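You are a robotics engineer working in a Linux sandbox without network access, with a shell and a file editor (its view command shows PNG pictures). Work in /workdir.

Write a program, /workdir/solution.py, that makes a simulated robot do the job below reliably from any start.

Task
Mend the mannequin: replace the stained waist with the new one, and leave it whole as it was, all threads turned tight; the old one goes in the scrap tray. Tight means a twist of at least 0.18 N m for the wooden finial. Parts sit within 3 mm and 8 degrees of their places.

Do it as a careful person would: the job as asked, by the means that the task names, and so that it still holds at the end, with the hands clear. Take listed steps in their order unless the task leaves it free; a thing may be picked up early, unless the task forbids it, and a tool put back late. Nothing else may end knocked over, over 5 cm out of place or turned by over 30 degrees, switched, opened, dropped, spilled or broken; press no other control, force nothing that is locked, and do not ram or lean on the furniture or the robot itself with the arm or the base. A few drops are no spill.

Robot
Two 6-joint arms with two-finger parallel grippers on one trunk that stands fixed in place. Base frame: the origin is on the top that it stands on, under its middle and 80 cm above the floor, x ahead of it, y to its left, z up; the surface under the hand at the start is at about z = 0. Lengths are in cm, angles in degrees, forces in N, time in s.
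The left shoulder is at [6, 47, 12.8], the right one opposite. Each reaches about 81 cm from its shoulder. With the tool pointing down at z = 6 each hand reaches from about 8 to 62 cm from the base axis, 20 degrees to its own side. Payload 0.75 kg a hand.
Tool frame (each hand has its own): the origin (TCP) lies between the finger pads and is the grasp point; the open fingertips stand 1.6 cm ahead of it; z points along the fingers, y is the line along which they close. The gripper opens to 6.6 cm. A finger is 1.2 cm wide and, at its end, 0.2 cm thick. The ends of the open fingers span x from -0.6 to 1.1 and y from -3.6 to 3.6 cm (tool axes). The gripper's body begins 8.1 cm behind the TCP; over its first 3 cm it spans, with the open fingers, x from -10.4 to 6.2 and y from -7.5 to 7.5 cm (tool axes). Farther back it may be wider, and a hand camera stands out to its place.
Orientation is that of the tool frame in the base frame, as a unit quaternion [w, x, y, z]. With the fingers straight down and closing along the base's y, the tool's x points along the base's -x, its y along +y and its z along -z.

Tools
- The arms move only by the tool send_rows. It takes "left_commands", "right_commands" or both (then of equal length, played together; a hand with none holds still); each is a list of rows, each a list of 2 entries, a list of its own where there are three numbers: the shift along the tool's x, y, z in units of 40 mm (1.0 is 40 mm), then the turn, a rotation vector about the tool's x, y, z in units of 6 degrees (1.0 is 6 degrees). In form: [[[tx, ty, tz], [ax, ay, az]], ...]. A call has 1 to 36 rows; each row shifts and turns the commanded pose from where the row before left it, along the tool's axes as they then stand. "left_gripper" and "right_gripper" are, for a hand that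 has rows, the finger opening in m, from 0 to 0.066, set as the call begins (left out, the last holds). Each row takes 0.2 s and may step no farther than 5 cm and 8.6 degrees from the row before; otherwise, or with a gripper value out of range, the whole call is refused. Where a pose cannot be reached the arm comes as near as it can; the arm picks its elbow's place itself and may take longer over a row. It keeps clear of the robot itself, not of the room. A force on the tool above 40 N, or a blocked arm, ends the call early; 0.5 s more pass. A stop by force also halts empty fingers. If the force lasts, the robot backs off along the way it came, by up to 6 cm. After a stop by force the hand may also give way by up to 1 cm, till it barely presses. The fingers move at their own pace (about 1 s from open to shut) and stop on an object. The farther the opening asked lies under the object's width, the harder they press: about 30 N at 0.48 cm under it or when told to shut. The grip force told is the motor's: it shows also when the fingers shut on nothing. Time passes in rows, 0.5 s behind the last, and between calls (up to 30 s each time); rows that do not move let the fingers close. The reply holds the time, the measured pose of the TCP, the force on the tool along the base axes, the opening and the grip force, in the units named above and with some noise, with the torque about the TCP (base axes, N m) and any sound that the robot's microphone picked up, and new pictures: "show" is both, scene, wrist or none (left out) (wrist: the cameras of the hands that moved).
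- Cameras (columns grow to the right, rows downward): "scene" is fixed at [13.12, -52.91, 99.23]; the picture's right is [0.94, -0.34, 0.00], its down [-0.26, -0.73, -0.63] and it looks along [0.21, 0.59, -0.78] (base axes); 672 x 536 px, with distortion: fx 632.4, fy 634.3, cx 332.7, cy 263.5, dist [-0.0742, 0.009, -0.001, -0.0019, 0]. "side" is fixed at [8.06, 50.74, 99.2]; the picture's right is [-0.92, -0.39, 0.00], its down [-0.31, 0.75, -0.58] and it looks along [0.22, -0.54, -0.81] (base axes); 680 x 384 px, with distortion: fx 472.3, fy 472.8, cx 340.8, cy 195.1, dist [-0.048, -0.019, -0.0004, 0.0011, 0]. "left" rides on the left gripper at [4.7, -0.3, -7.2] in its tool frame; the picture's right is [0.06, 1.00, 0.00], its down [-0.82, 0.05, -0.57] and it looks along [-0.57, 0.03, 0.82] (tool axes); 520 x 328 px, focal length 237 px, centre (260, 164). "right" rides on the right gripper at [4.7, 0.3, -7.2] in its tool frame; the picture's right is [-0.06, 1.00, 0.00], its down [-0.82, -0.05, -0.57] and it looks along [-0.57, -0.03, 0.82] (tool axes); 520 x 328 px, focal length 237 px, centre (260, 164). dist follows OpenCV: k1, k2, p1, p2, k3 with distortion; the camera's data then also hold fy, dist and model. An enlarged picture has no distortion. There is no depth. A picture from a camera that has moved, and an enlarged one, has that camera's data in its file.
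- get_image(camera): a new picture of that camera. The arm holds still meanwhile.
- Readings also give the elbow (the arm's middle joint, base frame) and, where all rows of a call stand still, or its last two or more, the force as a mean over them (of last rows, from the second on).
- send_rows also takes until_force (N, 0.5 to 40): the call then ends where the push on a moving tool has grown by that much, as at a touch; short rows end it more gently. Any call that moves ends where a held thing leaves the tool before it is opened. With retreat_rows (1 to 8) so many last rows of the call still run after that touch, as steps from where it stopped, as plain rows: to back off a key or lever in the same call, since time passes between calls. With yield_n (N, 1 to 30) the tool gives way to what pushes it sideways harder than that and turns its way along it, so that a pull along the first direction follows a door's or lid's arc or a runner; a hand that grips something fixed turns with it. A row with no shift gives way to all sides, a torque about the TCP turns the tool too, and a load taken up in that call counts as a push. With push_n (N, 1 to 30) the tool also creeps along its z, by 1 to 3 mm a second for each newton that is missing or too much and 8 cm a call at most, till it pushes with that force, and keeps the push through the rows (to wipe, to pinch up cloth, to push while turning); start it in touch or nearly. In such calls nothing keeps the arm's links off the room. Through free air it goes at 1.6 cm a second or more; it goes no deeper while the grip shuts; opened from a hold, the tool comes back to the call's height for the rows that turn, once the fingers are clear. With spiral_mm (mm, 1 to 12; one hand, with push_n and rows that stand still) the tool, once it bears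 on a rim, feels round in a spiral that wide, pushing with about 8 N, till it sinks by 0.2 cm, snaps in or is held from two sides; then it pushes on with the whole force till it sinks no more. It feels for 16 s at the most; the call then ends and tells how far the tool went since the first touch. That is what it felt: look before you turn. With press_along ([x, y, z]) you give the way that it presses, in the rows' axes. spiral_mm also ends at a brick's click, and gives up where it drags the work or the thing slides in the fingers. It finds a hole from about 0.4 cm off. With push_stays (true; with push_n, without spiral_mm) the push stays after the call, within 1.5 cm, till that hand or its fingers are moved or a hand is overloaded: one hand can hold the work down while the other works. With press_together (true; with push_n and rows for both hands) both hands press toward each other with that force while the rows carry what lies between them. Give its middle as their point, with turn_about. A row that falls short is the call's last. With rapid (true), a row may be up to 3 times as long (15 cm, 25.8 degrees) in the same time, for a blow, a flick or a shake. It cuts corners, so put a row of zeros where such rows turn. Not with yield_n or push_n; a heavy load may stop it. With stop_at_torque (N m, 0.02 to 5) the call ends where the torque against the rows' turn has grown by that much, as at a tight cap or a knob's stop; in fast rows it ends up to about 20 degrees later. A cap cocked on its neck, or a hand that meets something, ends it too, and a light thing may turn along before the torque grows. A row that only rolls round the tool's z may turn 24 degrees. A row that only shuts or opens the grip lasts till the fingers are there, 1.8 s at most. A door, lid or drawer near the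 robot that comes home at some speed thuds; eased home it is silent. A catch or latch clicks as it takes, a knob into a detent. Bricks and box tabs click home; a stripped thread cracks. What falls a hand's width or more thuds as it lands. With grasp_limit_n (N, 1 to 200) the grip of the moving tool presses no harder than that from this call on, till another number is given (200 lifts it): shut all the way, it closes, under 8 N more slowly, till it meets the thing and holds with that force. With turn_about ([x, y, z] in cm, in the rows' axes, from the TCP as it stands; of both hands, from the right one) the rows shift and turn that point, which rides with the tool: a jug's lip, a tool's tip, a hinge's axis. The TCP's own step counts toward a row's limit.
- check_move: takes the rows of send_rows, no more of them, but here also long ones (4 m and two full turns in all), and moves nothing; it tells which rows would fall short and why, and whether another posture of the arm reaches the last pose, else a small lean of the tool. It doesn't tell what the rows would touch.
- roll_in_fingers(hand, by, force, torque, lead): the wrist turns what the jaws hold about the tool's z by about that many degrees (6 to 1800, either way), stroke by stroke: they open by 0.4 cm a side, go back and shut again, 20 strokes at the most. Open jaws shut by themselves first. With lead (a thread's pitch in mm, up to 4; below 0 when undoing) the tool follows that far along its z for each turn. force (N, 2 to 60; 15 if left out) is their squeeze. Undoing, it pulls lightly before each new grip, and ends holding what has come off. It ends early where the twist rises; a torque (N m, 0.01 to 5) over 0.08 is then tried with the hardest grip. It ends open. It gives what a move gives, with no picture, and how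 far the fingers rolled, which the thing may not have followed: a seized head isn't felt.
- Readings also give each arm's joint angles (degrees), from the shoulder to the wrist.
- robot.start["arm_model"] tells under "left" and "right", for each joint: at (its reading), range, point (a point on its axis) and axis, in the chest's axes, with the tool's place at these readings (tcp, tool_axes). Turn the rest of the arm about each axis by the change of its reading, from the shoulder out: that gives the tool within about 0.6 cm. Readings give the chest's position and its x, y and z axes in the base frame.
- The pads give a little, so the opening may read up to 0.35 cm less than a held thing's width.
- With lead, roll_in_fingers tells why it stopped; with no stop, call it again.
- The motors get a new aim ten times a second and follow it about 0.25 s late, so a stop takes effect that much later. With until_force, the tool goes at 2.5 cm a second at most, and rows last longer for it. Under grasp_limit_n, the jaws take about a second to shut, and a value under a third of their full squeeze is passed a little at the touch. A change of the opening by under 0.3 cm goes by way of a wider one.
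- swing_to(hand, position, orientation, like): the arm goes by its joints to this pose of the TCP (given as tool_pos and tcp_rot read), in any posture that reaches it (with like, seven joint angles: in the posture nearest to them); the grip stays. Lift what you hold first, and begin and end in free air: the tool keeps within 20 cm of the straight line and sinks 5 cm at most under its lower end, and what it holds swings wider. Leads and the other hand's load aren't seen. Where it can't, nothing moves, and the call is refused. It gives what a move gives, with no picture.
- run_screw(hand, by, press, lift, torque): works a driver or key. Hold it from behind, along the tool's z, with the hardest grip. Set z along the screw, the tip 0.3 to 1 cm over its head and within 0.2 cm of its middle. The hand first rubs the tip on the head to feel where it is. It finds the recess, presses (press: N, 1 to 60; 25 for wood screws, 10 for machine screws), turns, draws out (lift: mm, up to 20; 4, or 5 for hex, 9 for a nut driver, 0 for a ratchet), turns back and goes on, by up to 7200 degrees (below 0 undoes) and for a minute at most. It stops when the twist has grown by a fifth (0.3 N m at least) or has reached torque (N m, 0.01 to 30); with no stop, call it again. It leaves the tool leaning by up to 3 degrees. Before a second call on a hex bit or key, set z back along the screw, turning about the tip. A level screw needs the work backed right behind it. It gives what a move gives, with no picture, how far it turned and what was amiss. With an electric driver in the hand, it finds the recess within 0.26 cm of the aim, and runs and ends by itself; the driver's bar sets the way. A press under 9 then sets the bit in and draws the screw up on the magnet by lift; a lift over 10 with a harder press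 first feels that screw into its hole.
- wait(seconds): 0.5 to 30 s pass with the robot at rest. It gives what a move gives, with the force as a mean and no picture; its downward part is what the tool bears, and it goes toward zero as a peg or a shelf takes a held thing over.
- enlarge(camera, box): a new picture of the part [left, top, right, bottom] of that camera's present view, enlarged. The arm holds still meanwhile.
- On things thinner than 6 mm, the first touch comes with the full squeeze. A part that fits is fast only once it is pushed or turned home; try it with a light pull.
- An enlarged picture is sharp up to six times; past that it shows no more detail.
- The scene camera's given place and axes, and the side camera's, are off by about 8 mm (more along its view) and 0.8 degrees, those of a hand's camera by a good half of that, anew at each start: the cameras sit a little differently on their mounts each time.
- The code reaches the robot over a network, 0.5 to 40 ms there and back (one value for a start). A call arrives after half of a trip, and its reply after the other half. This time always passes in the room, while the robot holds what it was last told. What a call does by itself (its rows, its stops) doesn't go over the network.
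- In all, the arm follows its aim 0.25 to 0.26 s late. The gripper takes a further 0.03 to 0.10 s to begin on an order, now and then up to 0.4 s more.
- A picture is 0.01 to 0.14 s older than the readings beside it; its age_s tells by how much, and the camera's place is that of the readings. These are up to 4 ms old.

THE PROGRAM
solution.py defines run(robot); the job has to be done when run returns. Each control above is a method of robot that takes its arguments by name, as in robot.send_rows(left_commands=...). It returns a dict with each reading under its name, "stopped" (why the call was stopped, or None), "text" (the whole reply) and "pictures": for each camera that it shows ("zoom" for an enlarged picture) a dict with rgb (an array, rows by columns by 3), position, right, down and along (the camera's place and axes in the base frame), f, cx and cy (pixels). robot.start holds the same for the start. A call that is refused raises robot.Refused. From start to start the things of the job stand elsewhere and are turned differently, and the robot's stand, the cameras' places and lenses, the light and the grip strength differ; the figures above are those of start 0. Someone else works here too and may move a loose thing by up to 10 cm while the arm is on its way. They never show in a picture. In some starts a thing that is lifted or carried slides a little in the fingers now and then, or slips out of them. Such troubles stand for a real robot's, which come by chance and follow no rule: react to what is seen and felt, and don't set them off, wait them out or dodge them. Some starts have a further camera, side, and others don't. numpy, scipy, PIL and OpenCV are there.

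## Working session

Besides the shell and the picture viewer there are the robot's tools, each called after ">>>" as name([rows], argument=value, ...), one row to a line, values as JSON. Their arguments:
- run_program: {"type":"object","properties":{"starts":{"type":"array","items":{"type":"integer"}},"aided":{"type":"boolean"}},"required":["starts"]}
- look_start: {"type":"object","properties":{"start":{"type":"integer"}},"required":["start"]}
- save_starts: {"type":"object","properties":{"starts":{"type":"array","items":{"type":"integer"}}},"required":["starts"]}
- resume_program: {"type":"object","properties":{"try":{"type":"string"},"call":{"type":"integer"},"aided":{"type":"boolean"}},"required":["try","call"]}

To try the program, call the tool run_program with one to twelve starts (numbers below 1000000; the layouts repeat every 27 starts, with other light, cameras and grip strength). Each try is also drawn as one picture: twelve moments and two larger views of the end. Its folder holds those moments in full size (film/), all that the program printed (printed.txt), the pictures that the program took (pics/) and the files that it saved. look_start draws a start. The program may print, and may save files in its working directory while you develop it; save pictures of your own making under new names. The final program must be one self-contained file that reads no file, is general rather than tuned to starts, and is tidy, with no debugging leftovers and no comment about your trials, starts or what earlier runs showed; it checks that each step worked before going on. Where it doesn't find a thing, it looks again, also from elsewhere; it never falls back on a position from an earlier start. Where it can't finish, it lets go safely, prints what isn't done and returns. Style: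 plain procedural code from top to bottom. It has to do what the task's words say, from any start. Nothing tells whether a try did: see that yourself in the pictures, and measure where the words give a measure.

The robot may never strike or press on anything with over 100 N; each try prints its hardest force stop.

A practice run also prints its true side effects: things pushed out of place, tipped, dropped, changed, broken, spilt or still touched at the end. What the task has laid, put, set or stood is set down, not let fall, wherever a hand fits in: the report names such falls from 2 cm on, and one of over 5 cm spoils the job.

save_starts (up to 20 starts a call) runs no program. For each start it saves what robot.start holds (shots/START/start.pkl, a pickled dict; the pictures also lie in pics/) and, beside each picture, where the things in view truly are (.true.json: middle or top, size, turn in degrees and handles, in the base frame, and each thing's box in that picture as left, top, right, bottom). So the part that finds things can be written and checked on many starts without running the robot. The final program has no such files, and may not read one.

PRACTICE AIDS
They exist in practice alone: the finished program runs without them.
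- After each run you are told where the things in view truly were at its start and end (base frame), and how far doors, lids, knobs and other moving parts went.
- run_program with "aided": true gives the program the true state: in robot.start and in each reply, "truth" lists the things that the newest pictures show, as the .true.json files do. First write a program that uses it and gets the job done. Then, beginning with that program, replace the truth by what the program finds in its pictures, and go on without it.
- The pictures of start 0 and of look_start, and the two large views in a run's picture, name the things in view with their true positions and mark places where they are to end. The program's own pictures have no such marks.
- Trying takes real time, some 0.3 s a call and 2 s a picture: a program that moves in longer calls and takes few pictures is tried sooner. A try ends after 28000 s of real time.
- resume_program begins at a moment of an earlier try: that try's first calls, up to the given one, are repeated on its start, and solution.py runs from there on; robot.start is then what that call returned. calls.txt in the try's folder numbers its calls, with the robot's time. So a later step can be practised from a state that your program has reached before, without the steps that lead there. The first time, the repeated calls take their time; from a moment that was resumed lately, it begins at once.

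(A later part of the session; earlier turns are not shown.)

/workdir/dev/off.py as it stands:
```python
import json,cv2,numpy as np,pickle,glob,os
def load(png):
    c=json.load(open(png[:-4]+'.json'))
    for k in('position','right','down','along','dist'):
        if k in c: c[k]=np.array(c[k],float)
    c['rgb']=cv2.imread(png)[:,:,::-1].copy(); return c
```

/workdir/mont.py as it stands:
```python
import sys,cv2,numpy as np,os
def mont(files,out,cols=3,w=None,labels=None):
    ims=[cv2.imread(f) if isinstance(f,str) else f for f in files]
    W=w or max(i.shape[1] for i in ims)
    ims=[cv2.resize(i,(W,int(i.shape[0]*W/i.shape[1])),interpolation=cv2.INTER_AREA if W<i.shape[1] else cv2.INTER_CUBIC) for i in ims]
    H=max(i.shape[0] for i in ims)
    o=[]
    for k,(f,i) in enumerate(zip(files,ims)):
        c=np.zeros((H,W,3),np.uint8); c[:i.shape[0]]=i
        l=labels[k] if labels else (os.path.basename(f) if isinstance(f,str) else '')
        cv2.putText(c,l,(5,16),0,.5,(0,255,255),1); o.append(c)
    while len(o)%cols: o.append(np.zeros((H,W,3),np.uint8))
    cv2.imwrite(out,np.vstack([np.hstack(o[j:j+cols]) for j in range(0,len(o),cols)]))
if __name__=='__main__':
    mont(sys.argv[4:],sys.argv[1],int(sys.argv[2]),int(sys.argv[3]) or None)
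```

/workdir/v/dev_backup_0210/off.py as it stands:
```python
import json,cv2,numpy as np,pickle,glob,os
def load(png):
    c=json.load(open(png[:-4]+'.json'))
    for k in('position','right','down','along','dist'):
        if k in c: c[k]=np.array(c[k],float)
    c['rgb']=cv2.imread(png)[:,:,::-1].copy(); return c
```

```bash
cd /workdir && cat > dev/j3.py <<'E'
exec(open('/workdir/dev/vis.py').read())
J=pickle.load(open('runs/025_start%s/jl.pkl'%sys.argv[1],'rb')); hand=sys.argv[2]
a,b,st=map(int,sys.argv[3:6]); n=0
for e in J:
    if a<=e['call']<=b and e['hand']==hand and e['path'] is not None:
        n+=1
        if n%st==0: print(e['call'],[x for x in e['by'] if x not in('g','glide','follow','sweep')][-1][:8].ljust(8),len(e['cmd']),'q',e['j1'].round(0),'err',(e['j1']-e['path'][-1]).round(1),'cmd-q',(e['cmd'][-1]-e['j1']).round(1),e['stopped'] and 'STOP' or '')
E
python3 dev/j3.py 136 right 0 800 4 | sed 's/  */ /g'
```

```text
22 travel 21 q [ 93. -11. 109. -31. 69. 65.] err [ 0.1 0.5 0.6 -0.1 -0.1 0.3] cmd-q [-0.2 -0.3 -0.1 0.4 -0.5 -0.2] 
34 approach 6 q [70. 2. 76. -2. 83. -0.] err [ 0.1 -0.1 0.5 -0.2 -0.6 0. ] cmd-q [-0.5 -0. -0.2 0.9 0.1 -0.2] 
41 stroke 17 q [ 67. 4. 79. 6. 80. -24.] err [ 0.2 -0. 0. -0.4 0.2 0.5] cmd-q [-0.4 -0.1 -0.5 0.9 -0.2 -0.5] 
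48 take_hol 22 q [ 78. 12. 68. -21. 95. 71.] err [ 0.1 0.2 -0.3 0. 0.3 0.2] cmd-q [-0.1 -0.3 -0.4 0.3 -0.1 0. ] 
56 take_hol 22 q [ 78. 12. 69. -21. 94. 71.] err [ 0. -0. 0.2 -0.1 -0. -0.1] cmd-q [-0.1 -0.2 -0.6 0.4 0. 0.3] 
65 take_hol 22 q [ 78. 12. 68. -21. 95. 71.] err [ 0.1 0.2 -0.2 -0. 0.4 -0.1] cmd-q [-0.1 -0.4 -0.2 0.4 -0.4 0.3] 
73 take_hol 22 q [ 78. 12. 68. -21. 95. 71.] err [ 0.1 0. 0.2 -0.2 -0. 0.1] cmd-q [-0.1 -0.2 -0.7 0.4 0. 0.1] 
82 take_hol 22 q [ 78. 12. 67. -21. 95. 71.] err [-0. 0.2 -0.3 -0.1 0.1 0.1] cmd-q [-0.1 -0.5 -0.1 0.5 -0.3 0.2] 
90 take_hol 22 q [ 78. 12. 68. -21. 95. 71.] err [0. 0. 0.2 0.1 0. 0. ] cmd-q [-0.1 -0.3 -0.5 0.4 -0.1 0.1] 
99 take_hol 22 q [ 78. 12. 68. -20. 95. 71.] err [-0.1 -0.2 0.2 0.2 -0.3 -0.2] cmd-q [-0.1 -0.2 -0.5 0.3 0.1 0.3] 
107 take_hol 22 q [ 78. 12. 68. -21. 95. 71.] err [ 0.1 -0.2 0.2 0.1 -0.3 0.1] cmd-q [-0.1 -0.2 -0.5 0.4 0. 0.1] 
116 comes_of 4 q [70. 3. 78. -1. 79. -1.] err [-0. -0. -0.2 0.2 0.3 -0.1] cmd-q [-0.3 -1.6 0.3 0.4 -0.9 0. ] 
124 stroke 22 q [ 62. 13. 66. 17. 97. -71.] err [ 0.1 -0.2 -0.2 -0.4 -0.1 0.6] cmd-q [-0.5 -0.1 -0.2 1.1 -0. -0.7] 
133 lift 5 q [70. 5. 71. -1. 86. -1.] err [ 0. 0.1 -0.1 0. 0.1 0.3] cmd-q [-0.3 -0.2 -0.6 0.7 0.1 -0.2] 
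141 lower 5 q [ 43. 1. 122. 19. 60. -102.] err [ 0.1 -0. -0. -0.1 0.2 -0. ] cmd-q [-0.1 0.2 0.4 0.9 -0.4 -0.4] 
145 lower 4 q [ 43. 5. 125. 21. 55. -104.] err [-0. -0.2 0.1 0.1 -0. 0.1] cmd-q [-0. 0.4 0.1 0.9 -0.1 -0.6] 
149 lower 4 q [ 43. 7. 126. 22. 51. -106.] err [-0. -0.1 0. -0.1 0.2 0.3] cmd-q [ 0.3 0.2 0.2 0.7 -0.2 -0.6] 
157 travel 19 q [-12. 17. 82. -1. 83. 1.] err [ 0.1 0.2 -0.2 0.6 0.4 -0.1] cmd-q [-0.2 -0.1 -0.1 -0.2 -0.2 0.1] 
198 settle 7 q [ 53. 2. 100. 44. 66. -81.] err [ 0.1 0.1 0. -0.2 -0.3 0.3] cmd-q [-0. 0. 0.2 1.1 0.2 -0.5] 
204 travel 15 q [ 19. 18. 104. 55. 37. -83.] err [-0.3 -0.2 -0. 0.7 -0.1 -0.6] cmd-q [-0. 0.1 0.3 0.5 -0.3 0. ] 
209 lower 4 q [ 19. 23. 107. 68. 34. -97.] err [-0.2 0. 0.2 0.9 0. -1.2] cmd-q [ 0.1 0. 0.4 0.5 -0.1 -0.2] 
213 lower 4 q [ 19. 26. 108. 73. 32. -103.] err [ 0.1 -0.1 0.2 0. -0.4 0.1] cmd-q [ 0.1 0.1 0. 0.6 0.2 -0.5] 
217 lower 4 q [ 19. 27. 108. 78. 32. -109.] err [-0.1 -0.6 -0.1 0.8 0.4 -0.9] cmd-q [-0.1 1.1 0.3 0.1 -0. 0.2] 
305 travel 22 q [ 45. 47. 39. 7. 103. -131.] err [ 0. 0.5 -0.7 -0.1 0.3 0.2] cmd-q [ 0.2 -0.6 0.6 0.5 -0.4 -0.5] 
312 lift 5 q [ 47. 44. 59. 8. 87. -132.] err [-0. 0.3 -0.1 0.1 0.2 -0.1] cmd-q [-0. -2.3 0.3 0.6 -0.3 -0. ] 
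318 lower 6 q [ 52. 45. 47. 5. 79. -39.] err [ 0.1 -0.5 1.2 -0.1 -0.8 0.2] cmd-q [-0.1 -0.4 -0. 0.8 0.1 -0. ] 
322 lower 4 q [ 52. 46. 51. 6. 74. -39.] err [-0. -0.2 0.2 -0.1 -0.1 0. ] cmd-q [ 0.1 -0.4 0.6 0.7 -0.7 -0.2] 
326 lower 4 q [ 52. 47. 54. 6. 71. -40.] err [-0.2 -0.2 0.4 0.2 -0.6 -0.4] cmd-q [ 0.2 -0.8 0.5 0.5 -0.3 0.1] 
333 draw_bac 8 q [ 51. 41. 50. 6. 81. -40.] err [ 0.1 0.1 -0.1 -0. 0.2 0.1] cmd-q [-0.1 -2.3 0.3 0.6 -0.5 -0.1] 
341 approach 6 q [ 38. 33. 98. 83. 45. -117.] err [-0.2 0.1 0. 0.3 -0.1 -0.1] cmd-q [ 0.4 -0. -0.3 0.7 -0. -0. ] 
347 lift 8 q [ 41. 29. 90. 72. 45. -100.] err [ 0. 0.2 -0.3 -0.3 0.3 0.4] cmd-q [ 0.2 -2. 0. 1.3 0.1 -0.9] 
355 lower 5 q [ 48. -1. 94. 56. 73. -82.] err [ 0.1 0.2 -0.5 -0.5 -0. 0.3] cmd-q [-0.1 -0.2 0.6 1.4 -0.1 -0.8] 
359 lower 4 q [ 48. -1. 98. 57. 72. -85.] err [ 0. -0.1 0.2 0. -0.1 -0.1] cmd-q [ 0. -0.2 0.1 0.9 0.2 -0.2] 
363 lower 4 q [ 48. -0. 100. 58. 71. -88.] err [-0.1 0.2 -0.4 0.2 0.4 0.2] cmd-q [-0.2 -0.2 0.7 0.8 -0.6 -0.7] 
367 lower 5 q [ 48. 1. 105. 60. 68. -93.] err [ 0. -0.1 -0. -0.2 0.1 0.1] cmd-q [-0.3 -0. 0.5 1.3 -0.4 -0.7] 
371 lower 5 q [ 48. 4. 109. 63. 65. -100.] err [ 0.2 -0.1 -0.2 -0.4 0.2 0.5] cmd-q [-0.8 0.2 0.4 1.4 -0.4 -0.8] 
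375 lower 5 q [ 48. 7. 114. 67. 61. -109.] err [ 0.3 -0.1 0.1 -0.1 -0.4 -0. ] cmd-q [-1.3 0.3 0.3 1.4 -0.4 -0.4] 
379 lower 4 q [ 48. 10. 115. 69. 61. -113.] err [ 0.1 0.4 -0. -0.1 0.3 -0.1] cmd-q [-1.6 0.1 -0.2 1.1 -0.8 0.1] 
385 draw_bac 5 q [ 42. 10. 114. 68. 65. -114.] err [-2.4 2.5 -1.6 -0.2 1.8 -0.8] cmd-q [ 0.6 -3.4 1.7 1.1 -2.5 0.9] 
456 approach 5 q [ 15. 15. 114. 62. 36. -96.] err [-0.1 -0.9 0.5 -1.4 -0.5 1.4] cmd-q [ 1.3 -0.7 3.3 3.8 -2.4 -4.1] 
461 settle 4 q [ 20. 27. 107. 71. 32. -103.] err [-0.2 0. 0.2 -0.3 0.2 0.2] cmd-q [ 1.2 -1. 3.8 4.4 -2. -4.8] 
467 travel 13 q [ 43. -19. 109. 45. 82. -82.] err [-2.2 -0.6 1.1 2.8 0.5 -4.3] cmd-q [ 3.6 -2.1 3.1 -0.5 -2.8 1.6] 
474 lower 4 q [ 53. 1. 88. 40. 76. -72.] err [-0. 0. -0.2 -0.2 0.2 0.1] cmd-q [ 2.6 -1.1 3.7 0.1 -3.3 0.4] 
478 lower 4 q [ 53. 1. 91. 41. 74. -73.] err [-0. -0. 0.1 0. -0.1 0.1] cmd-q [ 2.5 -1.6 3.5 0.1 -3.3 0.3] 
482 lower 4 q [ 53. 1. 94. 41. 71. -76.] err [ 0. -0.2 -0.2 -0.3 -0. 0.2] cmd-q [ 2.7 -0.8 3.5 0.7 -3. 0.2] 
486 lower 4 q [ 53. 2. 99. 43. 68. -81.] err [-0.1 0. -0.1 -0. 0.2 -0.2] cmd-q [ 2.9 -0.5 3.1 0.7 -2.9 0.3] 
490 lower 4 q [ 52. 2. 101. 44. 66. -82.] err [-0.3 -0.4 -0.1 0.6 0.2 0.1] cmd-q [ 3.4 0.2 3.5 0.1 -3.4 0. ] 
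553 travel 24 q [ 68. -12. 133. -25. 53. 80.] err [-2.6 -3.5 3.1 0.3 -2.7 -3.8] cmd-q [ 3.8 -0.1 2. -1. -0.6 4.3] 
559 settle 4 q [ 64. 4. 132. -31. 40. 86.] err [ 0.2 -0.4 -0. 0.7 0.2 -0.8] cmd-q [ 2.7 1.4 1.9 -2. -1.5 5.1] 
564 lift 8 q [ 64. -6. 125. -24. 54. 76.] err [-0.1 0.3 -0.1 -0.2 -0. 0.2] cmd-q [ 3.5 -0.5 1.4 -1. -0.3 4.1] 
572 thread_o 4 q [ 77. 9. 67. -17. 91. 47.] err [ 0.1 0.2 -0.1 0. -0. 0.2] cmd-q [ 2.2 -1.5 2.7 -0.3 -1.3 2.5] 
577 lower 4 q [ 76. 8. 73. -17. 87. 48.] err [-0. -0.1 0.5 -0.2 -0.5 0.1] cmd-q [ 2.3 -1. 2.3 -0.3 -1. 2.6] 
581 lower 4 q [ 76. 7. 74. -17. 85. 48.] err [-0.2 -0.2 -0. -0.1 -0.4 0.1] cmd-q [ 3. -1.4 2.9 -0. -0.7 2.5] 
590 travel 23 q [68. 0. 67. -1. 93. -2.] err [-1.7 -1.2 1.1 0.1 -0.2 -1.4] cmd-q [ 2.8 -2.2 3.3 -0.8 -2. 2.3] 
596 settle 4 q [70. 3. 79. -1. 79. -1.] err [-0. -0.1 0.1 0.2 0.2 -0.1] cmd-q [ 2.5 -0.6 2.8 -0.7 -2.4 2.6] 
603 take_hol 21 q [ 62. 13. 66. 18. 97. -70.] err [ 0.2 -0.1 0.1 -0.3 0.1 0.6] cmd-q [ 2.1 -1.1 3.5 0.2 -2.8 0.8] 
612 take_hol 21 q [ 61. 13. 67. 18. 96. -71.] err [ 0.1 -0.1 0.2 -0.2 -0.2 0.1] cmd-q [ 2.1 -1. 3.3 0.2 -2.5 0.9] 
621 take_hol 21 q [ 61. 13. 67. 18. 96. -71.] err [-0.1 -0.1 0.3 0.2 -0.3 -0. ] cmd-q [ 2.2 -1.1 3.4 -0. -2.6 0.9] 
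630 take_hol 21 q [ 61. 12. 67. 18. 95. -71.] err [-0. -0.3 0.5 -0. -0.4 0.1] cmd-q [ 2.2 -1. 3.2 0. -2.5 0.9] 
639 take_hol 22 q [ 62. 13. 67. 18. 96. -71.] err [ 0.1 0.1 -0.1 -0.3 0.1 0.2] cmd-q [ 2. -1.2 3.5 0.3 -2.8 0.7] 
648 take_hol 21 q [ 61. 12. 68. 18. 95. -72.] err [-0.1 -0.2 0.3 0.1 -0.3 -0.2] cmd-q [ 2.2 -0.9 3.1 -0.1 -2.4 1.1] 
657 take_hol 21 q [ 61. 12. 68. 18. 95. -71.] err [ 0.1 -0.2 0.2 -0.2 -0.2 0. ] cmd-q [ 2. -1.1 3.4 0.3 -2.7 1. ] 
666 take_hol 21 q [ 61. 12. 68. 18. 95. -71.] err [ 0.1 0. -0. -0.1 -0.1 0.2] cmd-q [ 2. -1.1 3.3 0.2 -2.5 0.9] 
675 take_hol 21 q [ 61. 12. 68. 18. 95. -72.] err [-0.1 0.1 -0.3 0.2 0.2 -0. ] cmd-q [ 2.2 -1.1 3.4 0. -2.7 1. ] 
685 take_hol 4 q [ 67. 4. 80. 8. 79. -25.] err [ 1. -0.4 1.1 0.5 -0.9 -0.5] cmd-q [ 0.2 0.4 -0.4 0.2 0.1 0.9] 
690 stroke 17 q [ 67. 3. 80. 6. 78. -22.] err [ -6.4 -0.2 -0.1 14.8 -0. -45.5] cmd-q [ 6.7 0.6 -0.4 -15.1 0.2 46.5] STOP
```

```bash
cd /workdir; ls; cat build.sh; wc -l dev/p*.py; cat dev/p4_motion.py
```

```text
build.sh
dev
mont.py
pics
runs
shots
solution.py
start0
v
#!/bin/sh
cd /workdir/dev; cat p0_head.py p1_shapes.py p2_vision.py p3_kin.py p4_motion.py p5_plan.py p6_look.py p7_job.py "$@" > ../solution.py
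   92 dev/p0_head.py
   99 dev/p1_shapes.py
  375 dev/p2_vision.py
   48 dev/p3_kin.py
  117 dev/p4_motion.py
  316 dev/p5_plan.py
  329 dev/p6_look.py
  403 dev/p7_job.py
   22 dev/probe.py
 1801 total

# ---------------------------------------------------------------- moving the arms

ARMS = {}
JOINT_FRICTION = np.array([0.15, 0.6, 0.3, 0.15, 0.25, 0.15])
JOINT_PLAY = np.array([0.15, 0.12, 0.2, 0.5, 0.4, 0.5])
ERROR_SPREAD = np.array([1.5, 1.5, 1.5, 3, 2, 3, 1.5, 1.5, 0.3])
ERROR_DRIFT = np.array([0.05, 0.05, 0.05, 0.15, 0.15, 0.15, 0.05, 0.05, 0.05])
FULLY_OPEN = 6.6


def note(reply):
    for hand, arm in ARMS.items():
        if hand + "_tool_pos" in reply:
            w, x, y, z = reply[hand + "_tcp_rot"]
            arm["read"] = pose(reply[hand + "_tool_pos"], Rotation.from_quat([x, y, z, w]).as_matrix())
            arm["joints"] = joints_for(hand, arm["read"])
            arm["opening"] = reply[hand + "_grip_width"]
            arm["force"] = np.array(reply[hand + "_contact_force"])
            arm["torque"] = np.array(reply[hand + "_ft_torque"])
    return reply


def set_up_arms(robot):
    """An arm's error is what its six joints (degrees) and its foot (cm) differ by from the readings."""
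    for hand, side in SIDE.items():
        axes = [[0.06 * side, -0.8118, -0.5808], [0.9982, 0.049 * side, 0.0344 * side], [0, -0.5818, 0.8133]]
        ARMS[hand] = {"mount": pose([4.94, -0.3 * side, -7.3], Rotation.from_matrix(axes).as_matrix()),
                      "white": table_white(view_of(robot.start["pictures"][hand])),
                      "sag": np.array([0, -0.5, 0, 0, 0, 0]), "error": np.zeros(9),
                      "doubt": np.diag(ERROR_SPREAD ** 2), "held": None, "barred": []}
    note(robot.start)
    for arm in ARMS.values():
        arm["aim"] = arm["read"]


def tool_of(hand, change=0):
    """Where the tool truly is, as far as the arm's error is known."""
    error = ARMS[hand]["error"] + change
    return shifted(arm_chain(hand, ARMS[hand]["joints"] + error[:6])[2], error[6:])


def posture_for(hand, tool):
    """The joint readings at which the tool truly has this pose, or None."""
    error = ARMS[hand]["error"]
    joints = joints_for(hand, shifted(tool, -error[6:]))
    return None if joints is None else joints - error[:6]


def within_reach(hand, tool):
    """The pose, drawn in toward the shoulder as far as the arm is too short for it."""
    reach = backed(tool, HAND)[:3, 3] - ARMS[hand]["error"][6:] - shoulder_of(hand)
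    return shifted(tool, -unit(reach) * max(0, np.linalg.norm(reach) - STRETCH))


def send(robot, hand, aims, **options):
    """Sends the hand's command through these poses; gives the reason if it was stopped."""
    arm, rows, last = ARMS[hand], [], ARMS[hand]["aim"]
    for aim in aims:
        for following in between(last, aim, 4.9, 8.5):
            step = inverse(last) @ following
            shift, angles = step[:3, 3].round(2), turn_of(step[:3, :3]).round(2)  # as finely as the robot takes them
            rows.append([(shift / 4).tolist(), (angles / 6).tolist()])
            last = last @ pose(shift, turn(angles))
    for first in range(0, len(rows), 36):
        reply = note(robot.send_rows(**{hand + "_commands": rows[first:first + 36]}, **options))
        stopped = "out of reach" if "out of reach" in reply["text"] else reply["stopped"]
        if stopped:
            arm["aim"] = arm["read"]
            if "left the tool" in stopped:
                arm["held"] = None
                raise Setback("a part slipped out of the fingers")
            return stopped
    arm["aim"] = last
    return None


def follow(robot, hand, path, learn=True, **options):
    """Plays a path of joint angles, each joint's command leading by as much as friction holds it back."""
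    arm = ARMS[hand]
    if any(joints is None for joints in path):
        return "out of reach"
    angles = np.array([arm["joints"]] + path)
    steps = np.diff(angles, axis=0)
    travelled = np.abs(angles[1:] - angles[np.maximum(np.arange(len(steps)) - 2, 0)])
    leads = arm["sag"] + JOINT_FRICTION * np.sign(steps) * np.clip(travelled / JOINT_PLAY, 0, 1)
    commands = list(angles[1:] + leads)
    commands[-1:] = [commands[-1] - share * steps[-1] for share in (0.4, 0.15, 0.04, 0)]
    stopped = send(robot, hand, [arm_chain(hand, command)[2] for command in commands], **options)
    if stopped == "out of reach":
        arm["barred"].append(path[-1])
    if learn and not stopped:
        arm["sag"] = np.clip(arm["sag"] + 0.7 * (path[-1] - arm["joints"]), -5, 5)
    return stopped


def expect_free(stopped):
    if stopped:
        raise Setback("the arm was stopped: " + stopped)


def glide(robot, hand, goal, step=1.5, learn=True):
    """Moves the tool in a straight line."""
    expect_free(follow(robot, hand, [posture_for(hand, tool) for tool in between(tool_of(hand), goal, step)], learn))


def settle(robot, hand, goal, step=1.5, within=0.15):
    """Moves the tool in a straight line and corrects it till it is there."""
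    for _ in range(3):
        glide(robot, hand, goal, step)
        if np.all(gap(tool_of(hand), goal) < [within, 7 * within]):
            break


def set_grip(robot, hand, opening, force=200):
    send(robot, hand, [ARMS[hand]["aim"]], **{hand + "_gripper": opening / 100}, grasp_limit_n=force)
```

```bash
cd /workdir; cat dev/p7_job.py
```

```text
# ---------------------------------------------------------------- taking and setting parts

GRIP_FORCE, LOOSE_GRIP = 20, 6
PECKS = [(0.12, 0), (0.26, 0), (0, 0), (0.12, 0.16), (0.12, -0.16), (0.4, 0), (-0.14, 0),
         (0.26, 0.12), (0.26, -0.12), (0, 0.12), (0, -0.12), (0.12, 0.32), (0.12, -0.32)]


def approach(robot, hand, name, grip):
    """Brings the open fingers round a part, looking at it on the way."""
    make_room_for(robot, hand)
    travel(robot, hand, backed(frame_of(name) @ grip, HOVER))
    look_at(robot, hand, name)
    if not usable([(hand, 1, grip)], frame_of(name), obstacles(name)):
        raise Setback("the " + name + " has to be taken from another side")
    for distance in (HOVER - 1, 3.5):
        glide(robot, hand, backed(frame_of(name) @ grip, distance))
    look_at(robot, hand, name, 0.3)
    settle(robot, hand, frame_of(name) @ grip, 1)


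def grasp(robot, hand, name, force):
    """Shuts the fingers on a part; gives its pose in the tool's frame, midway between them."""
    place = inverse(tool_of(hand)) @ frame_of(name)
    line = PAD + np.outer(np.arange(-4, 4, 0.02), [0, 1, 0])
    inside = line[contains(SHAPES[name], carry(inverse(place), line), 0), 1]
    set_grip(robot, hand, 0, force)
    if not len(inside) or abs(ARMS[hand]["opening"] - np.ptp(inside)) > 0.7:
        forget(name)
        raise Setback("the fingers did not close on the " + name)
    return shifted(place, [0, -inside.mean(), 0])


def holding(hand, frame):
    """The tool's pose that puts the held part at this pose."""
    return frame @ inverse(ARMS[hand]["held"][1])


def part_pose(hand):
    return tool_of(hand) @ ARMS[hand]["held"][1]


def lift(robot, hand):
    """Draws the held part straight up, off the post or the table."""
    frame = part_pose(hand)
    if over_post(frame) and tilt_of(frame) < 8:
        frame = upright(*THINGS["stand"][:2, 3], frame[2, 3], yaw_of(frame))
    if raised(frame)[2, 3] > frame[2, 3] + 1:
        for higher in [shifted(frame, UP)] + between(shifted(frame, UP), raised(frame), 4):
            glide(robot, hand, holding(hand, higher), 0.8)


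def take_up(robot, hand, name):
    """Grips the part that is between the fingers and lifts it."""
    ARMS[hand]["held"] = name, grasp(robot, hand, name, GRIP_FORCE)
    forget(name)
    lift(robot, hand)
    look_in_hand(robot, hand)


def lower(robot, hand, goal, heights, limit=5):
    """Lowers the held part through these heights above the goal till it bears on something with that force.

    Gives the height that it came to and whether it bears."""
    arm, pushes = ARMS[hand], []
    for height in heights:
        sag = arm["sag"]
        glide(robot, hand, holding(hand, shifted(goal, height * UP)), 0.8)
        push, lag = arm["force"][2], part_pose(hand)[2, 3] - goal[2, 3] - height
        if pushes and lag > (0.15 if push > np.median(pushes) + limit else 0.09 * max(limit, 5)):
            arm["sag"] = sag
            send(robot, hand, [shifted(arm["aim"], lag * UP)])
            return height + lag, True
        pushes.append(push)
    return part_pose(hand)[2, 3] - goal[2, 3], False


def draw_back(robot, hand):
    tool = tool_of(hand)
    for opening, distance in ((min(FULLY_OPEN, ARMS[hand]["opening"] + 1.6), 2.5), (FULLY_OPEN, HOVER)):
        set_grip(robot, hand, opening)
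        glide(robot, hand, within_reach(hand, backed(tool, distance)))


def release(robot, hand):
    """Lets go of the held part where it stands and draws the hand back."""
    name, frame = ARMS[hand]["held"][0], part_pose(hand)
    if over_post(frame):
        STACK[name] = frame[2, 3] - THINGS["stand"][2, 3]
    elif not has_fallen(frame):
        THINGS[name] = levelled(frame, middle_of(name))
    ARMS[hand]["held"] = None
    draw_back(robot, hand)


def put_down(robot, hand, goal):
    """Sets the held part on the table or in the tray."""
    name = ARMS[hand]["held"][0]
    travel(robot, hand, holding(hand, raised(goal)))
    measured = look_in_hand(robot, hand)
    height, _ = lower(robot, hand, goal, np.r_[6, np.arange(4.6, 1, -0.7), np.arange(0.7, -1.8, -0.4)])
    if measured and height > 1.2:
        raise Setback("something is in the way of the " + name)
    release(robot, hand)
    if name in THINGS:
        look_at(robot, hand, name)


def sight_post(robot, hand, goal):
    """Looks at the post past the held part, from the one side and from the other."""
    above = holding(hand, raised(goal))
    along, across = unit(above[:3, 2] * [1, 1, 0]), above[:3, 1]
    for side in (1, -1):
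        ways = [(7, 8.5 * side), (3, 7 * side), (0, 6.5 * side), (5, -8 * side)]
        tools = [shifted(above, aside * across - back * along - UP) for back, aside in ways]
        travel(robot, hand, best_pose([hand], tools)[1])
        look_at_stand(robot, hand)


def thread_on(robot, hand, goal):
    """Tries the held part on the stud, here and there, till it goes over it; gives its height above the goal."""
    name, entry = ARMS[hand]["held"][0], POST_TOP - goal[2, 3]
    sight_post(robot, hand, goal)
    travel(robot, hand, holding(hand, raised(goal)))
    along, across = unit(tool_of(hand)[:3, 2] * [1, 1, 0]), tool_of(hand)[:3, 1]
    for ahead, aside in PECKS:
        if not look_in_hand(robot, hand):
            raise Setback("the " + name + " sits askew in the fingers")
        if name == "finial":
            glide(robot, hand, holding(hand, shifted(goal, (entry + 2) * UP)))
            look_at_stand(robot, hand)
        heights = entry + np.array([1.3, 0.7, 0.3, 0, -0.25, -0.5])
        height, _ = lower(robot, hand, shifted(goal, ahead * along + aside * across), heights, 4)
        if height < entry - 0.28:
            return height
        glide(robot, hand, holding(hand, raised(goal)))
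    raise Setback("the " + name + " does not go onto the post")


def put_on_post(robot, hand, goal):
    """Guides the held part down the post to its seat; where it jams, it is eased back and held more loosely."""
    name = ARMS[hand]["held"][0]
    height = thread_on(robot, hand, goal)
    for _ in range(4):
        steps = height - np.r_[0.5:3:0.5, 3.5:16:1]
        height, jammed = lower(robot, hand, goal, steps[steps > 0.7], 11)
        if not jammed or height < 1.5:
            break
        height = min(height + 1.2, POST_TOP - 0.4 - goal[2, 3])
        glide(robot, hand, holding(hand, shifted(goal, height * UP)), 0.4, learn=False)
        set_grip(robot, hand, 0, LOOSE_GRIP)
        look_in_hand(robot, hand)
    else:
        raise Setback("the " + name + " jams on the post")
    lower(robot, hand, goal, np.arange(height - 0.3, -0.3 if name == "finial" else -0.6, -0.3))
    release(robot, hand)
    if abs(measure_height(robot, hand, name) + SEAT[name] - goal[2, 3]) < 0.3:
        STACK[name] = goal[2, 3]


def move(robot, name, goals, bare):
    """Takes a part to one of the goals, or to a place on the table from where it can go on."""
    (hand, _, grip), goal = plan_righting(name, bare) if has_fallen(frame_of(name)) else plan_leg(name, goals, bare)
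    approach(robot, hand, name, grip)
    take_up(robot, hand, name)
    (put_on_post if over_post(goal) else put_down)(robot, hand, goal)


def put_aside(robot, hand):
    """Sets the held part down on a free place of the table, upright if the grip allows it."""
    lift(robot, hand)
    frame = part_pose(hand)
    rest(robot, hand)
    (name, place), bare = ARMS[hand]["held"], bare_table(robot)
    for tilt in (0, 30, -30, 90, -90, 180):
        rating, _, goal = plan_parking(name, [(hand, 1, inverse(place))], [], frame[:3, 3], bare, tipped(name, tilt))
        if rating:
            return put_down(robot, hand, goal)
    raise Setback("there is no place for the " + name)


# ---------------------------------------------------------------- the finial's thread

THREAD_LENGTH = 0.6
TURNING_OPEN = 4.6
LIGHT_GRIP, HARD_GRIP = 10, 200
SEATED_TORQUE, TIGHT_TORQUE = 0.12, 0.25


def finial_grip(bearing):
    return tool_pose(frame_of("finial")[:3, 3] + GRIP_HEIGHT["finial"] * UP, bearing, 20)


def reach_for_finial(robot):
    """Brings the hand that can swing round the finial best to it; gives the hand, its bearing and half its swing."""
    choices, blocks = [], obstacles("finial")
    for hand in SIDE:
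        middle = heading(THINGS["stand"][:3, 3] - shoulder_of(hand))
        for half in range(20, 66, 5):
            tools = [finial_grip(middle + share * half) for share in (-1, -0.5, 0, 0.5, 1)]
            rating = ease(hand, tools + [backed(tools[2], HOVER)], blocks)
            choices.append((min(rating, 8) * half + rating, hand, middle, half))
    rating, hand, middle, half = max(choices)
    if rating == 0:
        raise Setback("the finial cannot be reached")
    approach(robot, hand, "finial", inverse(frame_of("finial")) @ finial_grip(middle))
    return hand, middle, half


def sweep(robot, hand, start, end, step=7, rise=0, **options):
    """Swings the hand round the finial's axis."""
    bearings = np.linspace(start, end, int(np.ceil(abs(end - start) / step)) + 1)[1:]
    path = [posture_for(hand, shifted(finial_grip(bearing), rise * UP)) for bearing in bearings]
    return follow(robot, hand, path, **options)


def take_hold(robot, hand, bearing, force):
    """Swings the open fingers round the finial to this bearing and shuts them."""
    now = bearing + wrap(heading(tool_of(hand)[:3, 2]) - bearing)
    if abs(now - bearing) > 5:
        expect_free(sweep(robot, hand, now, bearing))
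    if gap(tool_of(hand), finial_grip(bearing))[0] > 0.2:
        glide(robot, hand, finial_grip(bearing), learn=False)
    if gap(tool_of(hand), finial_grip(bearing))[0] > 0.4:
        settle(robot, hand, finial_grip(bearing), within=0.3)
    grasp(robot, hand, "finial", force)


def stroke(robot, hand, start, end, force, **options):
    """Turns the finial once and lets go, bearing down on it when it goes on; tells whether the torque ended it."""
    take_hold(robot, hand, start, force)
    rise = tool_of(hand)[2, 3] - finial_grip(start)[2, 3] - (0.25 if end < start else 0)
    stopped = sweep(robot, hand, start, end, 3 if force == HARD_GRIP else 7, rise, learn=False, **options)
    set_grip(robot, hand, TURNING_OPEN)
    if stopped and "torque" not in stopped:
        expect_free(stopped)
    return bool(stopped)


def comes_off(robot, hand, bearing):
    """Tries with a light pull whether the finial has left its thread; if so, it stays in the fingers."""
    take_hold(robot, hand, bearing, 4)
    start, height = tool_of(hand), STACK["finial"]
    glide(robot, hand, shifted(start, 0.5 * UP), 0.3)
    STACK["finial"] += 0.3
    if measure_height(robot, hand, "finial") > height - SEAT["finial"] + 0.2:
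        return True
    glide(robot, hand, start, 0.3)
    set_grip(robot, hand, TURNING_OPEN)
    STACK["finial"] = height
    return False


def unscrew(robot):
    """Turns the finial out of its thread and sets it aside."""
    hand, middle, half = reach_for_finial(robot)
    before, rise = 0, measure_height(robot, hand, "finial")
    for batch in range(14):
        if rise < THREAD_LENGTH / 2 and (batch == 0 or rise < before + 0.04):
            stroke(robot, hand, middle - 20, middle + 20, HARD_GRIP)
        for _ in range(4 if rise < THREAD_LENGTH - 0.1 else 2):
            stroke(robot, hand, middle - half, middle + half, LIGHT_GRIP)
        before, rise = rise, measure_height(robot, hand, "finial")
        if rise > THREAD_LENGTH - 0.08 and comes_off(robot, hand, middle):
            take_up(robot, hand, "finial")
            put_aside(robot, hand)
            return
    raise Setback("the finial does not come off")


def screw_on(robot):
    """Turns the finial down its thread, then tightens it till two strokes in a row end on the torque."""
    hand, middle, half = reach_for_finial(robot)
    rises = [measure_height(robot, hand, "finial")]
    for _ in range(30):
        stopped = any(stroke(robot, hand, middle + half, middle - half, LIGHT_GRIP, stop_at_torque=SEATED_TORQUE)
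                      for _ in range(2))
        rises.append(measure_height(robot, hand, "finial"))
        stalled = len(rises) > 3 and rises[-1] > rises[-4] - 0.06
        if rises[-1] < 0.15 and (stopped or stalled):
            break
    else:
        raise Setback("the finial does not go down its thread")
    stops = []
    while stops[-2:] != [True, True]:
        if len(stops) == 16:
            raise Setback("the finial does not get tight")
        stops.append(stroke(robot, hand, middle + 20, middle - 20, HARD_GRIP, stop_at_torque=TIGHT_TORQUE))
        measure_height(robot, hand, "finial")
    draw_back(robot, hand)


# ---------------------------------------------------------------- the job

def survey(robot, _):
    for hand in SIDE:
        set_grip(robot, hand, FULLY_OPEN)
        calibrate(robot, hand)
    find_stand(robot)
    take_stock(robot)


def take_off(robot, name):
    if name == "finial" and name in STACK:
        unscrew(robot)
    elif name in STACK:
        move(robot, name, [], take_stock(robot))


def scrap(robot, name):
    for _ in range(6):
        forget("tray")
        bare = take_stock(robot)
        if np.all(np.abs(carry(inverse(THINGS["tray"]) @ frame_of(name), middle_of(name))) < [5.5, 4, 3.8]):
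            return
        move(robot, name, [THINGS["tray"] @ upright(0, 0, 0.4, yaw) for yaw in range(0, 360, 30)], bare)
    raise Setback("the " + name + " does not get into the tray")


def put_on(robot, name):
    height, yaws = (SEAT[name] + THREAD_LENGTH, range(0, 360, 15)) if name == "finial" else (SEAT[name], [0])
    for _ in range(7):
        bare = take_stock(robot)
        if STACK.get(name, np.inf) > height + 0.3:
            move(robot, name, [THINGS["stand"] @ upright(0, 0, height, yaw) for yaw in yaws], bare)
        elif name == "finial":
            return screw_on(robot)
        elif sits_backward(robot, name):
            move(robot, name, [], bare)
            THINGS[name] = THINGS[name] @ FLIP
            find_front(robot, name)
        else:
            return None
    raise Setback("the " + name + " does not get onto its seat")


def free_hands(robot):
    """Sets down what the hands hold and takes them aside."""
    note(robot.wait(seconds=3))
    for hand, arm in ARMS.items():
        if arm["held"] and arm["opening"] > 1:
            frame = part_pose(hand)
            seated = over_post(frame) and frame[2, 3] < min(SEAT[arm["held"][0]] + 1.5, POST_TOP - 0.2)
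            (release if seated else put_aside)(robot, hand)
        arm["held"] = None
        if room(hand, arm["joints"], obstacles()) < 2:
            draw_back(robot, hand)
        set_grip(robot, hand, FULLY_OPEN)
        tool = tool_of(hand)
        if tool[2, 3] < 12:
            follow(robot, hand, [posture_for(hand, higher) for higher in between(tool, shifted(tool, 8 * UP), 2)])
    make_room_for(robot, None)


def let_go(robot):
    """Frees the hands at the end; a part for which there is no better place is set down where it is."""
    for attempt in range(4):
        try:
            for hand, arm in ARMS.items():
                if arm["held"] and attempt > 1:
                    frame = part_pose(hand)
                    lower(robot, hand, frame, -np.arange(0.5, frame[2, 3] + 2, 0.5))
                    release(robot, hand)
            return free_hands(robot)
        except (Setback, robot.Refused):
            continue


def persist(robot, step, name):
    """Does a step; after a setback it frees the hands, looks for everything anew and tries again.

    Gives the last setback if the step cannot be done."""
    for attempt in range(6):
        try:
            if attempt:
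                free_hands(robot)
            if attempt and step is not survey:
                find_stand(robot)
                take_stock(robot)
            step(robot, name)
            return None
        except (Setback, robot.Refused) as setback:
            trouble = str(setback)
    return trouble


def run(robot):
    STACK.update({name: height for name, height in SEAT.items() if name != "new waist"})
    CAMERAS.update({camera: np.eye(4) for camera in ("scene", "side") if camera in robot.start["pictures"]})
    set_up_arms(robot)
    steps = [(survey, "table", "look over")]
    steps += [(take_off, name, "take off") for name in ("finial", "neck", "shoulder", "bust")]
    steps += [(scrap, "stained waist", "scrap")]
    steps += [(put_on, name, "put on") for name in ("new waist", "bust", "shoulder", "neck", "finial")]
    steps += [(scrap, "stained waist", "check on")]
    for index, (step, name, _) in enumerate(steps):
        trouble = persist(robot, step, name)
        if trouble:
            let_go(robot)
            undone = ", ".join(f"{verb} the {what}" for _, what, verb in steps[index:])
            print(f"Stopped, as {trouble}. Not done: {undone}.")
            return
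    print("The mannequin is mended.")
```

```bash
cd /workdir; cat dev/x.py dev/jl.py; cat dev/j3.py; ls runs/025_start136 | head -30; sed -n 360,392p runs/025_start136/calls.txt | cut -c1-260
```

```text
import pickle,time,sys,traceback
np.set_printoptions(precision=2, suppress=True, linewidth=200)
TRUTH={'t':0}; LOG=[]; CALLS=[0]; OUT=open('log.txt','w'); PICS=[0]
def say(*a): print('[%d t%.0f]'%(CALLS[0],TRUTH['t']),*a,file=OUT,flush=True)
NAMES={'mannequin stand':'stand','hip section':'hip','stained waist':'stained waist','waist':'new waist','bust section':'bust','shoulder section':'shoulder','neck section':'neck','wooden finial':'finial','scrap tray':'tray','spare part board':'board'}
def absorb(r):
    if 't' in r: TRUTH['t']=r['t']
    t=r.get('truth')
    if isinstance(t,dict): t=t['things']
    for e in t or []:
        if 'centre' in e and e['name'] in NAMES:
            n=NAMES[e['name']]; o=TRUTH.get(n)
            if any(A['held'] and A['held'][0]==n for A in ARMS.values()): HELD[n]=CALLS[0]
            if o and o['when']>HELD.get(n,-1) and (np.linalg.norm(np.subtract(o['centre'],e['centre']))>1 or abs(o['tilt']-e['tilt'])>10 or n!='finial' and abs(wrap(o['yaw']-e['yaw']))>6): say('   MOVED',n,'since',o['when'],o['centre'],o['yaw'],'->',e['centre'],e['yaw'],'tilt',e['tilt'])
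            TRUTH[n]=dict(e,when=CALLS[0])
    for A in ARMS.values():
        if A['held']: HELD[A['held'][0]]=CALLS[0]+1
    if r.get('stopped') or 'out of reach' in r.get('text',''): say('   STOPPED',r.get('stopped'),[l for l in r['text'].split('\n') if 'sound' in l or 'reach' in l or 'hear' in l])
    else:
        for l in r.get('text','').split('\n'):
            if any(w in l for w in('sound','thud','click','crack','heard')): say('   >>',l)
    return r
HELD={}; SB=[]
def _init(s,m):
    Exception.__init__(s,m); say('SETBACK',m,[f.name for f in traceback.extract_stack()[:-1] if 'solution' in f.filename and f.name not in('g','run','_run','persist')]); SB.append(m)
    pickle.dump({'log':[],'arms':ARMS,'things':THINGS,'stack':STACK,'cameras':CAMERAS},open('sb%d.pkl'%CALLS[0],'wb'))
Setback.__init__=_init
class Spy:
    def __init__(s,r): s.r=r; s.start=r.start; s.Refused=r.Refused; absorb(r.start)
    def __getattr__(s,n):
        def f(**k): CALLS[0]+=1; return absorb(getattr(s.r,n)(**k))
        return f
def tell(*names): return ' | '.join('%s%s %s y%s t%s'%(n,'' if TRUTH[n]['when']>=CALLS[0]-1 else '(old)',TRUTH[n]['centre'],TRUTH[n]['yaw'],TRUTH[n]['tilt']) for n in names if n in TRUTH)
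def keep(view,tag,**kw): LOG.append(dict(tag=tag,call=CALLS[0],view={k:(v if k!='rgb' else (v-20).astype(np.uint8)) for k,v in view.items() if k!='planes'},**kw))
def save(): pickle.dump({'log':LOG,'arms':ARMS,'things':THINGS,'stack':STACK,'cameras':CAMERAS},open('log.pkl','wb'))
_locate=locate
def locate(views,body,priors,spread,pivot,others=(),**k):
    t=time.process_time(); r=_locate(views,body,priors,spread,pivot,others,**k); f=sys._getframe(1); tag=f.f_code.co_name; L=f.f_locals
    pr=min(priors,key=lambda p:gap(p,r[0])[1]); pv=np.array(pivot,float); name=L.get('name','stand'); who=L.get('hand',L.get('camera'))
    say('   #%d'%len(LOG),tag,who,name,'%.2f'%r[1],carry(r[0],pv)-carry(pr,pv),offset(r[0],pr)[3:].round(1),'%.1fs'%(time.process_time()-t),tell(name) if tag!='look_at_stand' else tell('stand'))
    keep(views[0],tag,body=body,prior=pr,priors=priors,seen=r[0],score=r[1],others=others,spread=spread,pivot=pv,name=name,who=who,truth=dict(TRUTH),joints=ARMS[who]['joints'] if who in ARMS else None)
    return r
_glide=glide
def glide(robot,hand,goal,*a,**k):
    try: _glide(robot,hand,goal,*a,**k)
    finally:
        A=ARMS[hand]; say('      glide',sys._getframe(1).f_code.co_name,'z%.1f'%goal[2,3],offset(tool_of(hand),goal)[:3],'%.1f'%gap(tool_of(hand),goal)[1],'F',A['force'],'g',A['opening'])
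def _traced(name,show=lambda a,r:r):
    f=globals()[name]
    def g(*a,**k):
        r=f(*a,**k); say(name,*[x for x in a if isinstance(x,str)],'->',show(a,r)); return r
    globals()[name]=g
_traced('find',lambda a,r:(THINGS[a[1]][:3,3],round(yaw_of(THINGS[a[1]])),tell(a[1])))
_traced('plan_leg',lambda a,r:(r[0][0],round(np.degrees(np.arccos(-r[0][2][2,2]))),r[1][:3,3],round(yaw_of(r[1]))))
_traced('grasp',lambda a,r:ARMS[a[1]]['opening'])
_traced('acquaint',lambda a,r:ARMS[a[1]]['error'])
_traced('faced_by_tape',lambda a,r:None if r is None else round(yaw_of(r)))
_traced('stroke',lambda a,r:(r,a[4],round(a[3]-a[2])))
_traced('measure_height',lambda a,r:(round(r,2),tell(a[2],'stand')))
_traced('lower',lambda a,r:(round(r[0],2),r[1]))
for _n in('comes_off','reach_for_finial','find_on_post','thread_on'): _traced(_n)
_sweep=sweep
def sweep(robot,hand,start,end,*a,**k):
    r=_sweep(robot,hand,start,end,*a,**k); A=ARMS[hand]
    if a: say('      sweep',round(wrap(heading(tool_of(hand)[:3,2])-start)),'t6 %.2f'%(A['torque']@A['read'][:3,2]),'Tz',A['torque'][2],'F',A['force'],'g',A['opening'],'rise %.2f'%a[1],offset(tool_of(hand),finial_grip(heading(tool_of(hand)[:3,2])))[:3])
    return r
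_persist=persist
def persist(robot,step,name):
    pickle.dump({'log':[],'arms':ARMS,'things':THINGS,'stack':STACK,'cameras':CAMERAS},open('st%d.pkl'%CALLS[0],'wb'))
    say('STEP',step.__name__,name); return _persist(robot,step,name)
_run=run
def run(robot):
    try: _run(Spy(robot))
    except Exception: say(traceback.format_exc()); print(traceback.format_exc()[-300:])
    print(len(SB),'setbacks:',*dict.fromkeys(SB),sep=' | '); save()

JL=[]
_send=send
def send(robot,hand,aims,**o):
    A=ARMS[hand]; f=sys._getframe(1); L=f.f_locals; j0=A['joints']; a0=joints_for(hand,A['aim']); sag=A['sag'].copy()
    r=_send(robot,hand,aims,**o)
    JL.append(dict(call=CALLS[0],hand=hand,by=[x.name for x in traceback.extract_stack()[-6:-1]],j0=j0,a0=a0,path=L.get('path'),cmd=[joints_for(hand,a) for a in aims],j1=A['joints'],sag=sag,held=A['held'] and A['held'][0],stopped=r,open=A['opening'],force=A['force']))
    return r
_save=save
def save(): _save(); pickle.dump(JL,open('jl.pkl','wb'))
exec(open('/workdir/dev/vis.py').read())
J=pickle.load(open('runs/025_start%s/jl.pkl'%sys.argv[1],'rb')); hand=sys.argv[2]
a,b,st=map(int,sys.argv[3:6]); n=0
for e in J:
    if a<=e['call']<=b and e['hand']==hand and e['path'] is not None:
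        n+=1
        if n%st==0: print(e['call'],[x for x in e['by'] if x not in('g','glide','follow','sweep')][-1][:8].ljust(8),len(e['cmd']),'q',e['j1'].round(0),'err',(e['j1']-e['path'][-1]).round(1),'cmd-q',(e['cmd'][-1]-e['j1']).round(1),e['stopped'] and 'STOP' or '')
calls.txt
film
film.png
jl.pkl
log.pkl
log.txt
pics
printed.txt
solution.py
st0.pkl
st156.pkl
st189.pkl
st223.pkl
st258.pkl
st30.pkl
st301.pkl
st395.pkl
st451.pkl
st503.pkl
st550.pkl
st696.pkl
360 704.7 s send_rows
361 706.0 s send_rows
362 707.3 s send_rows
363 708.6 s send_rows
364 710.0 s send_rows
365 711.3 s send_rows
366 712.8 s send_rows
367 714.3 s send_rows
368 715.8 s send_rows
369 717.3 s send_rows
370 718.9 s send_rows
371 720.4 s send_rows
372 721.9 s send_rows
373 723.4 s send_rows
374 724.9 s send_rows
375 726.5 s send_rows
376 728.0 s send_rows
377 729.3 s send_rows
378 730.6 s send_rows
379 731.9 s send_rows
380 733.2 s send_rows
381 734.5 s send_rows
382 735.9 s send_rows
383 736.6 s send_rows
384 738.8 s send_rows
385 740.3 s send_rows
386 742.4 s send_rows
387 744.3 s send_rows
388 744.3 s get_image
389 750.8 s send_rows
390 750.8 s get_image
391 750.9 s get_image
392 751.0 s get_image
```

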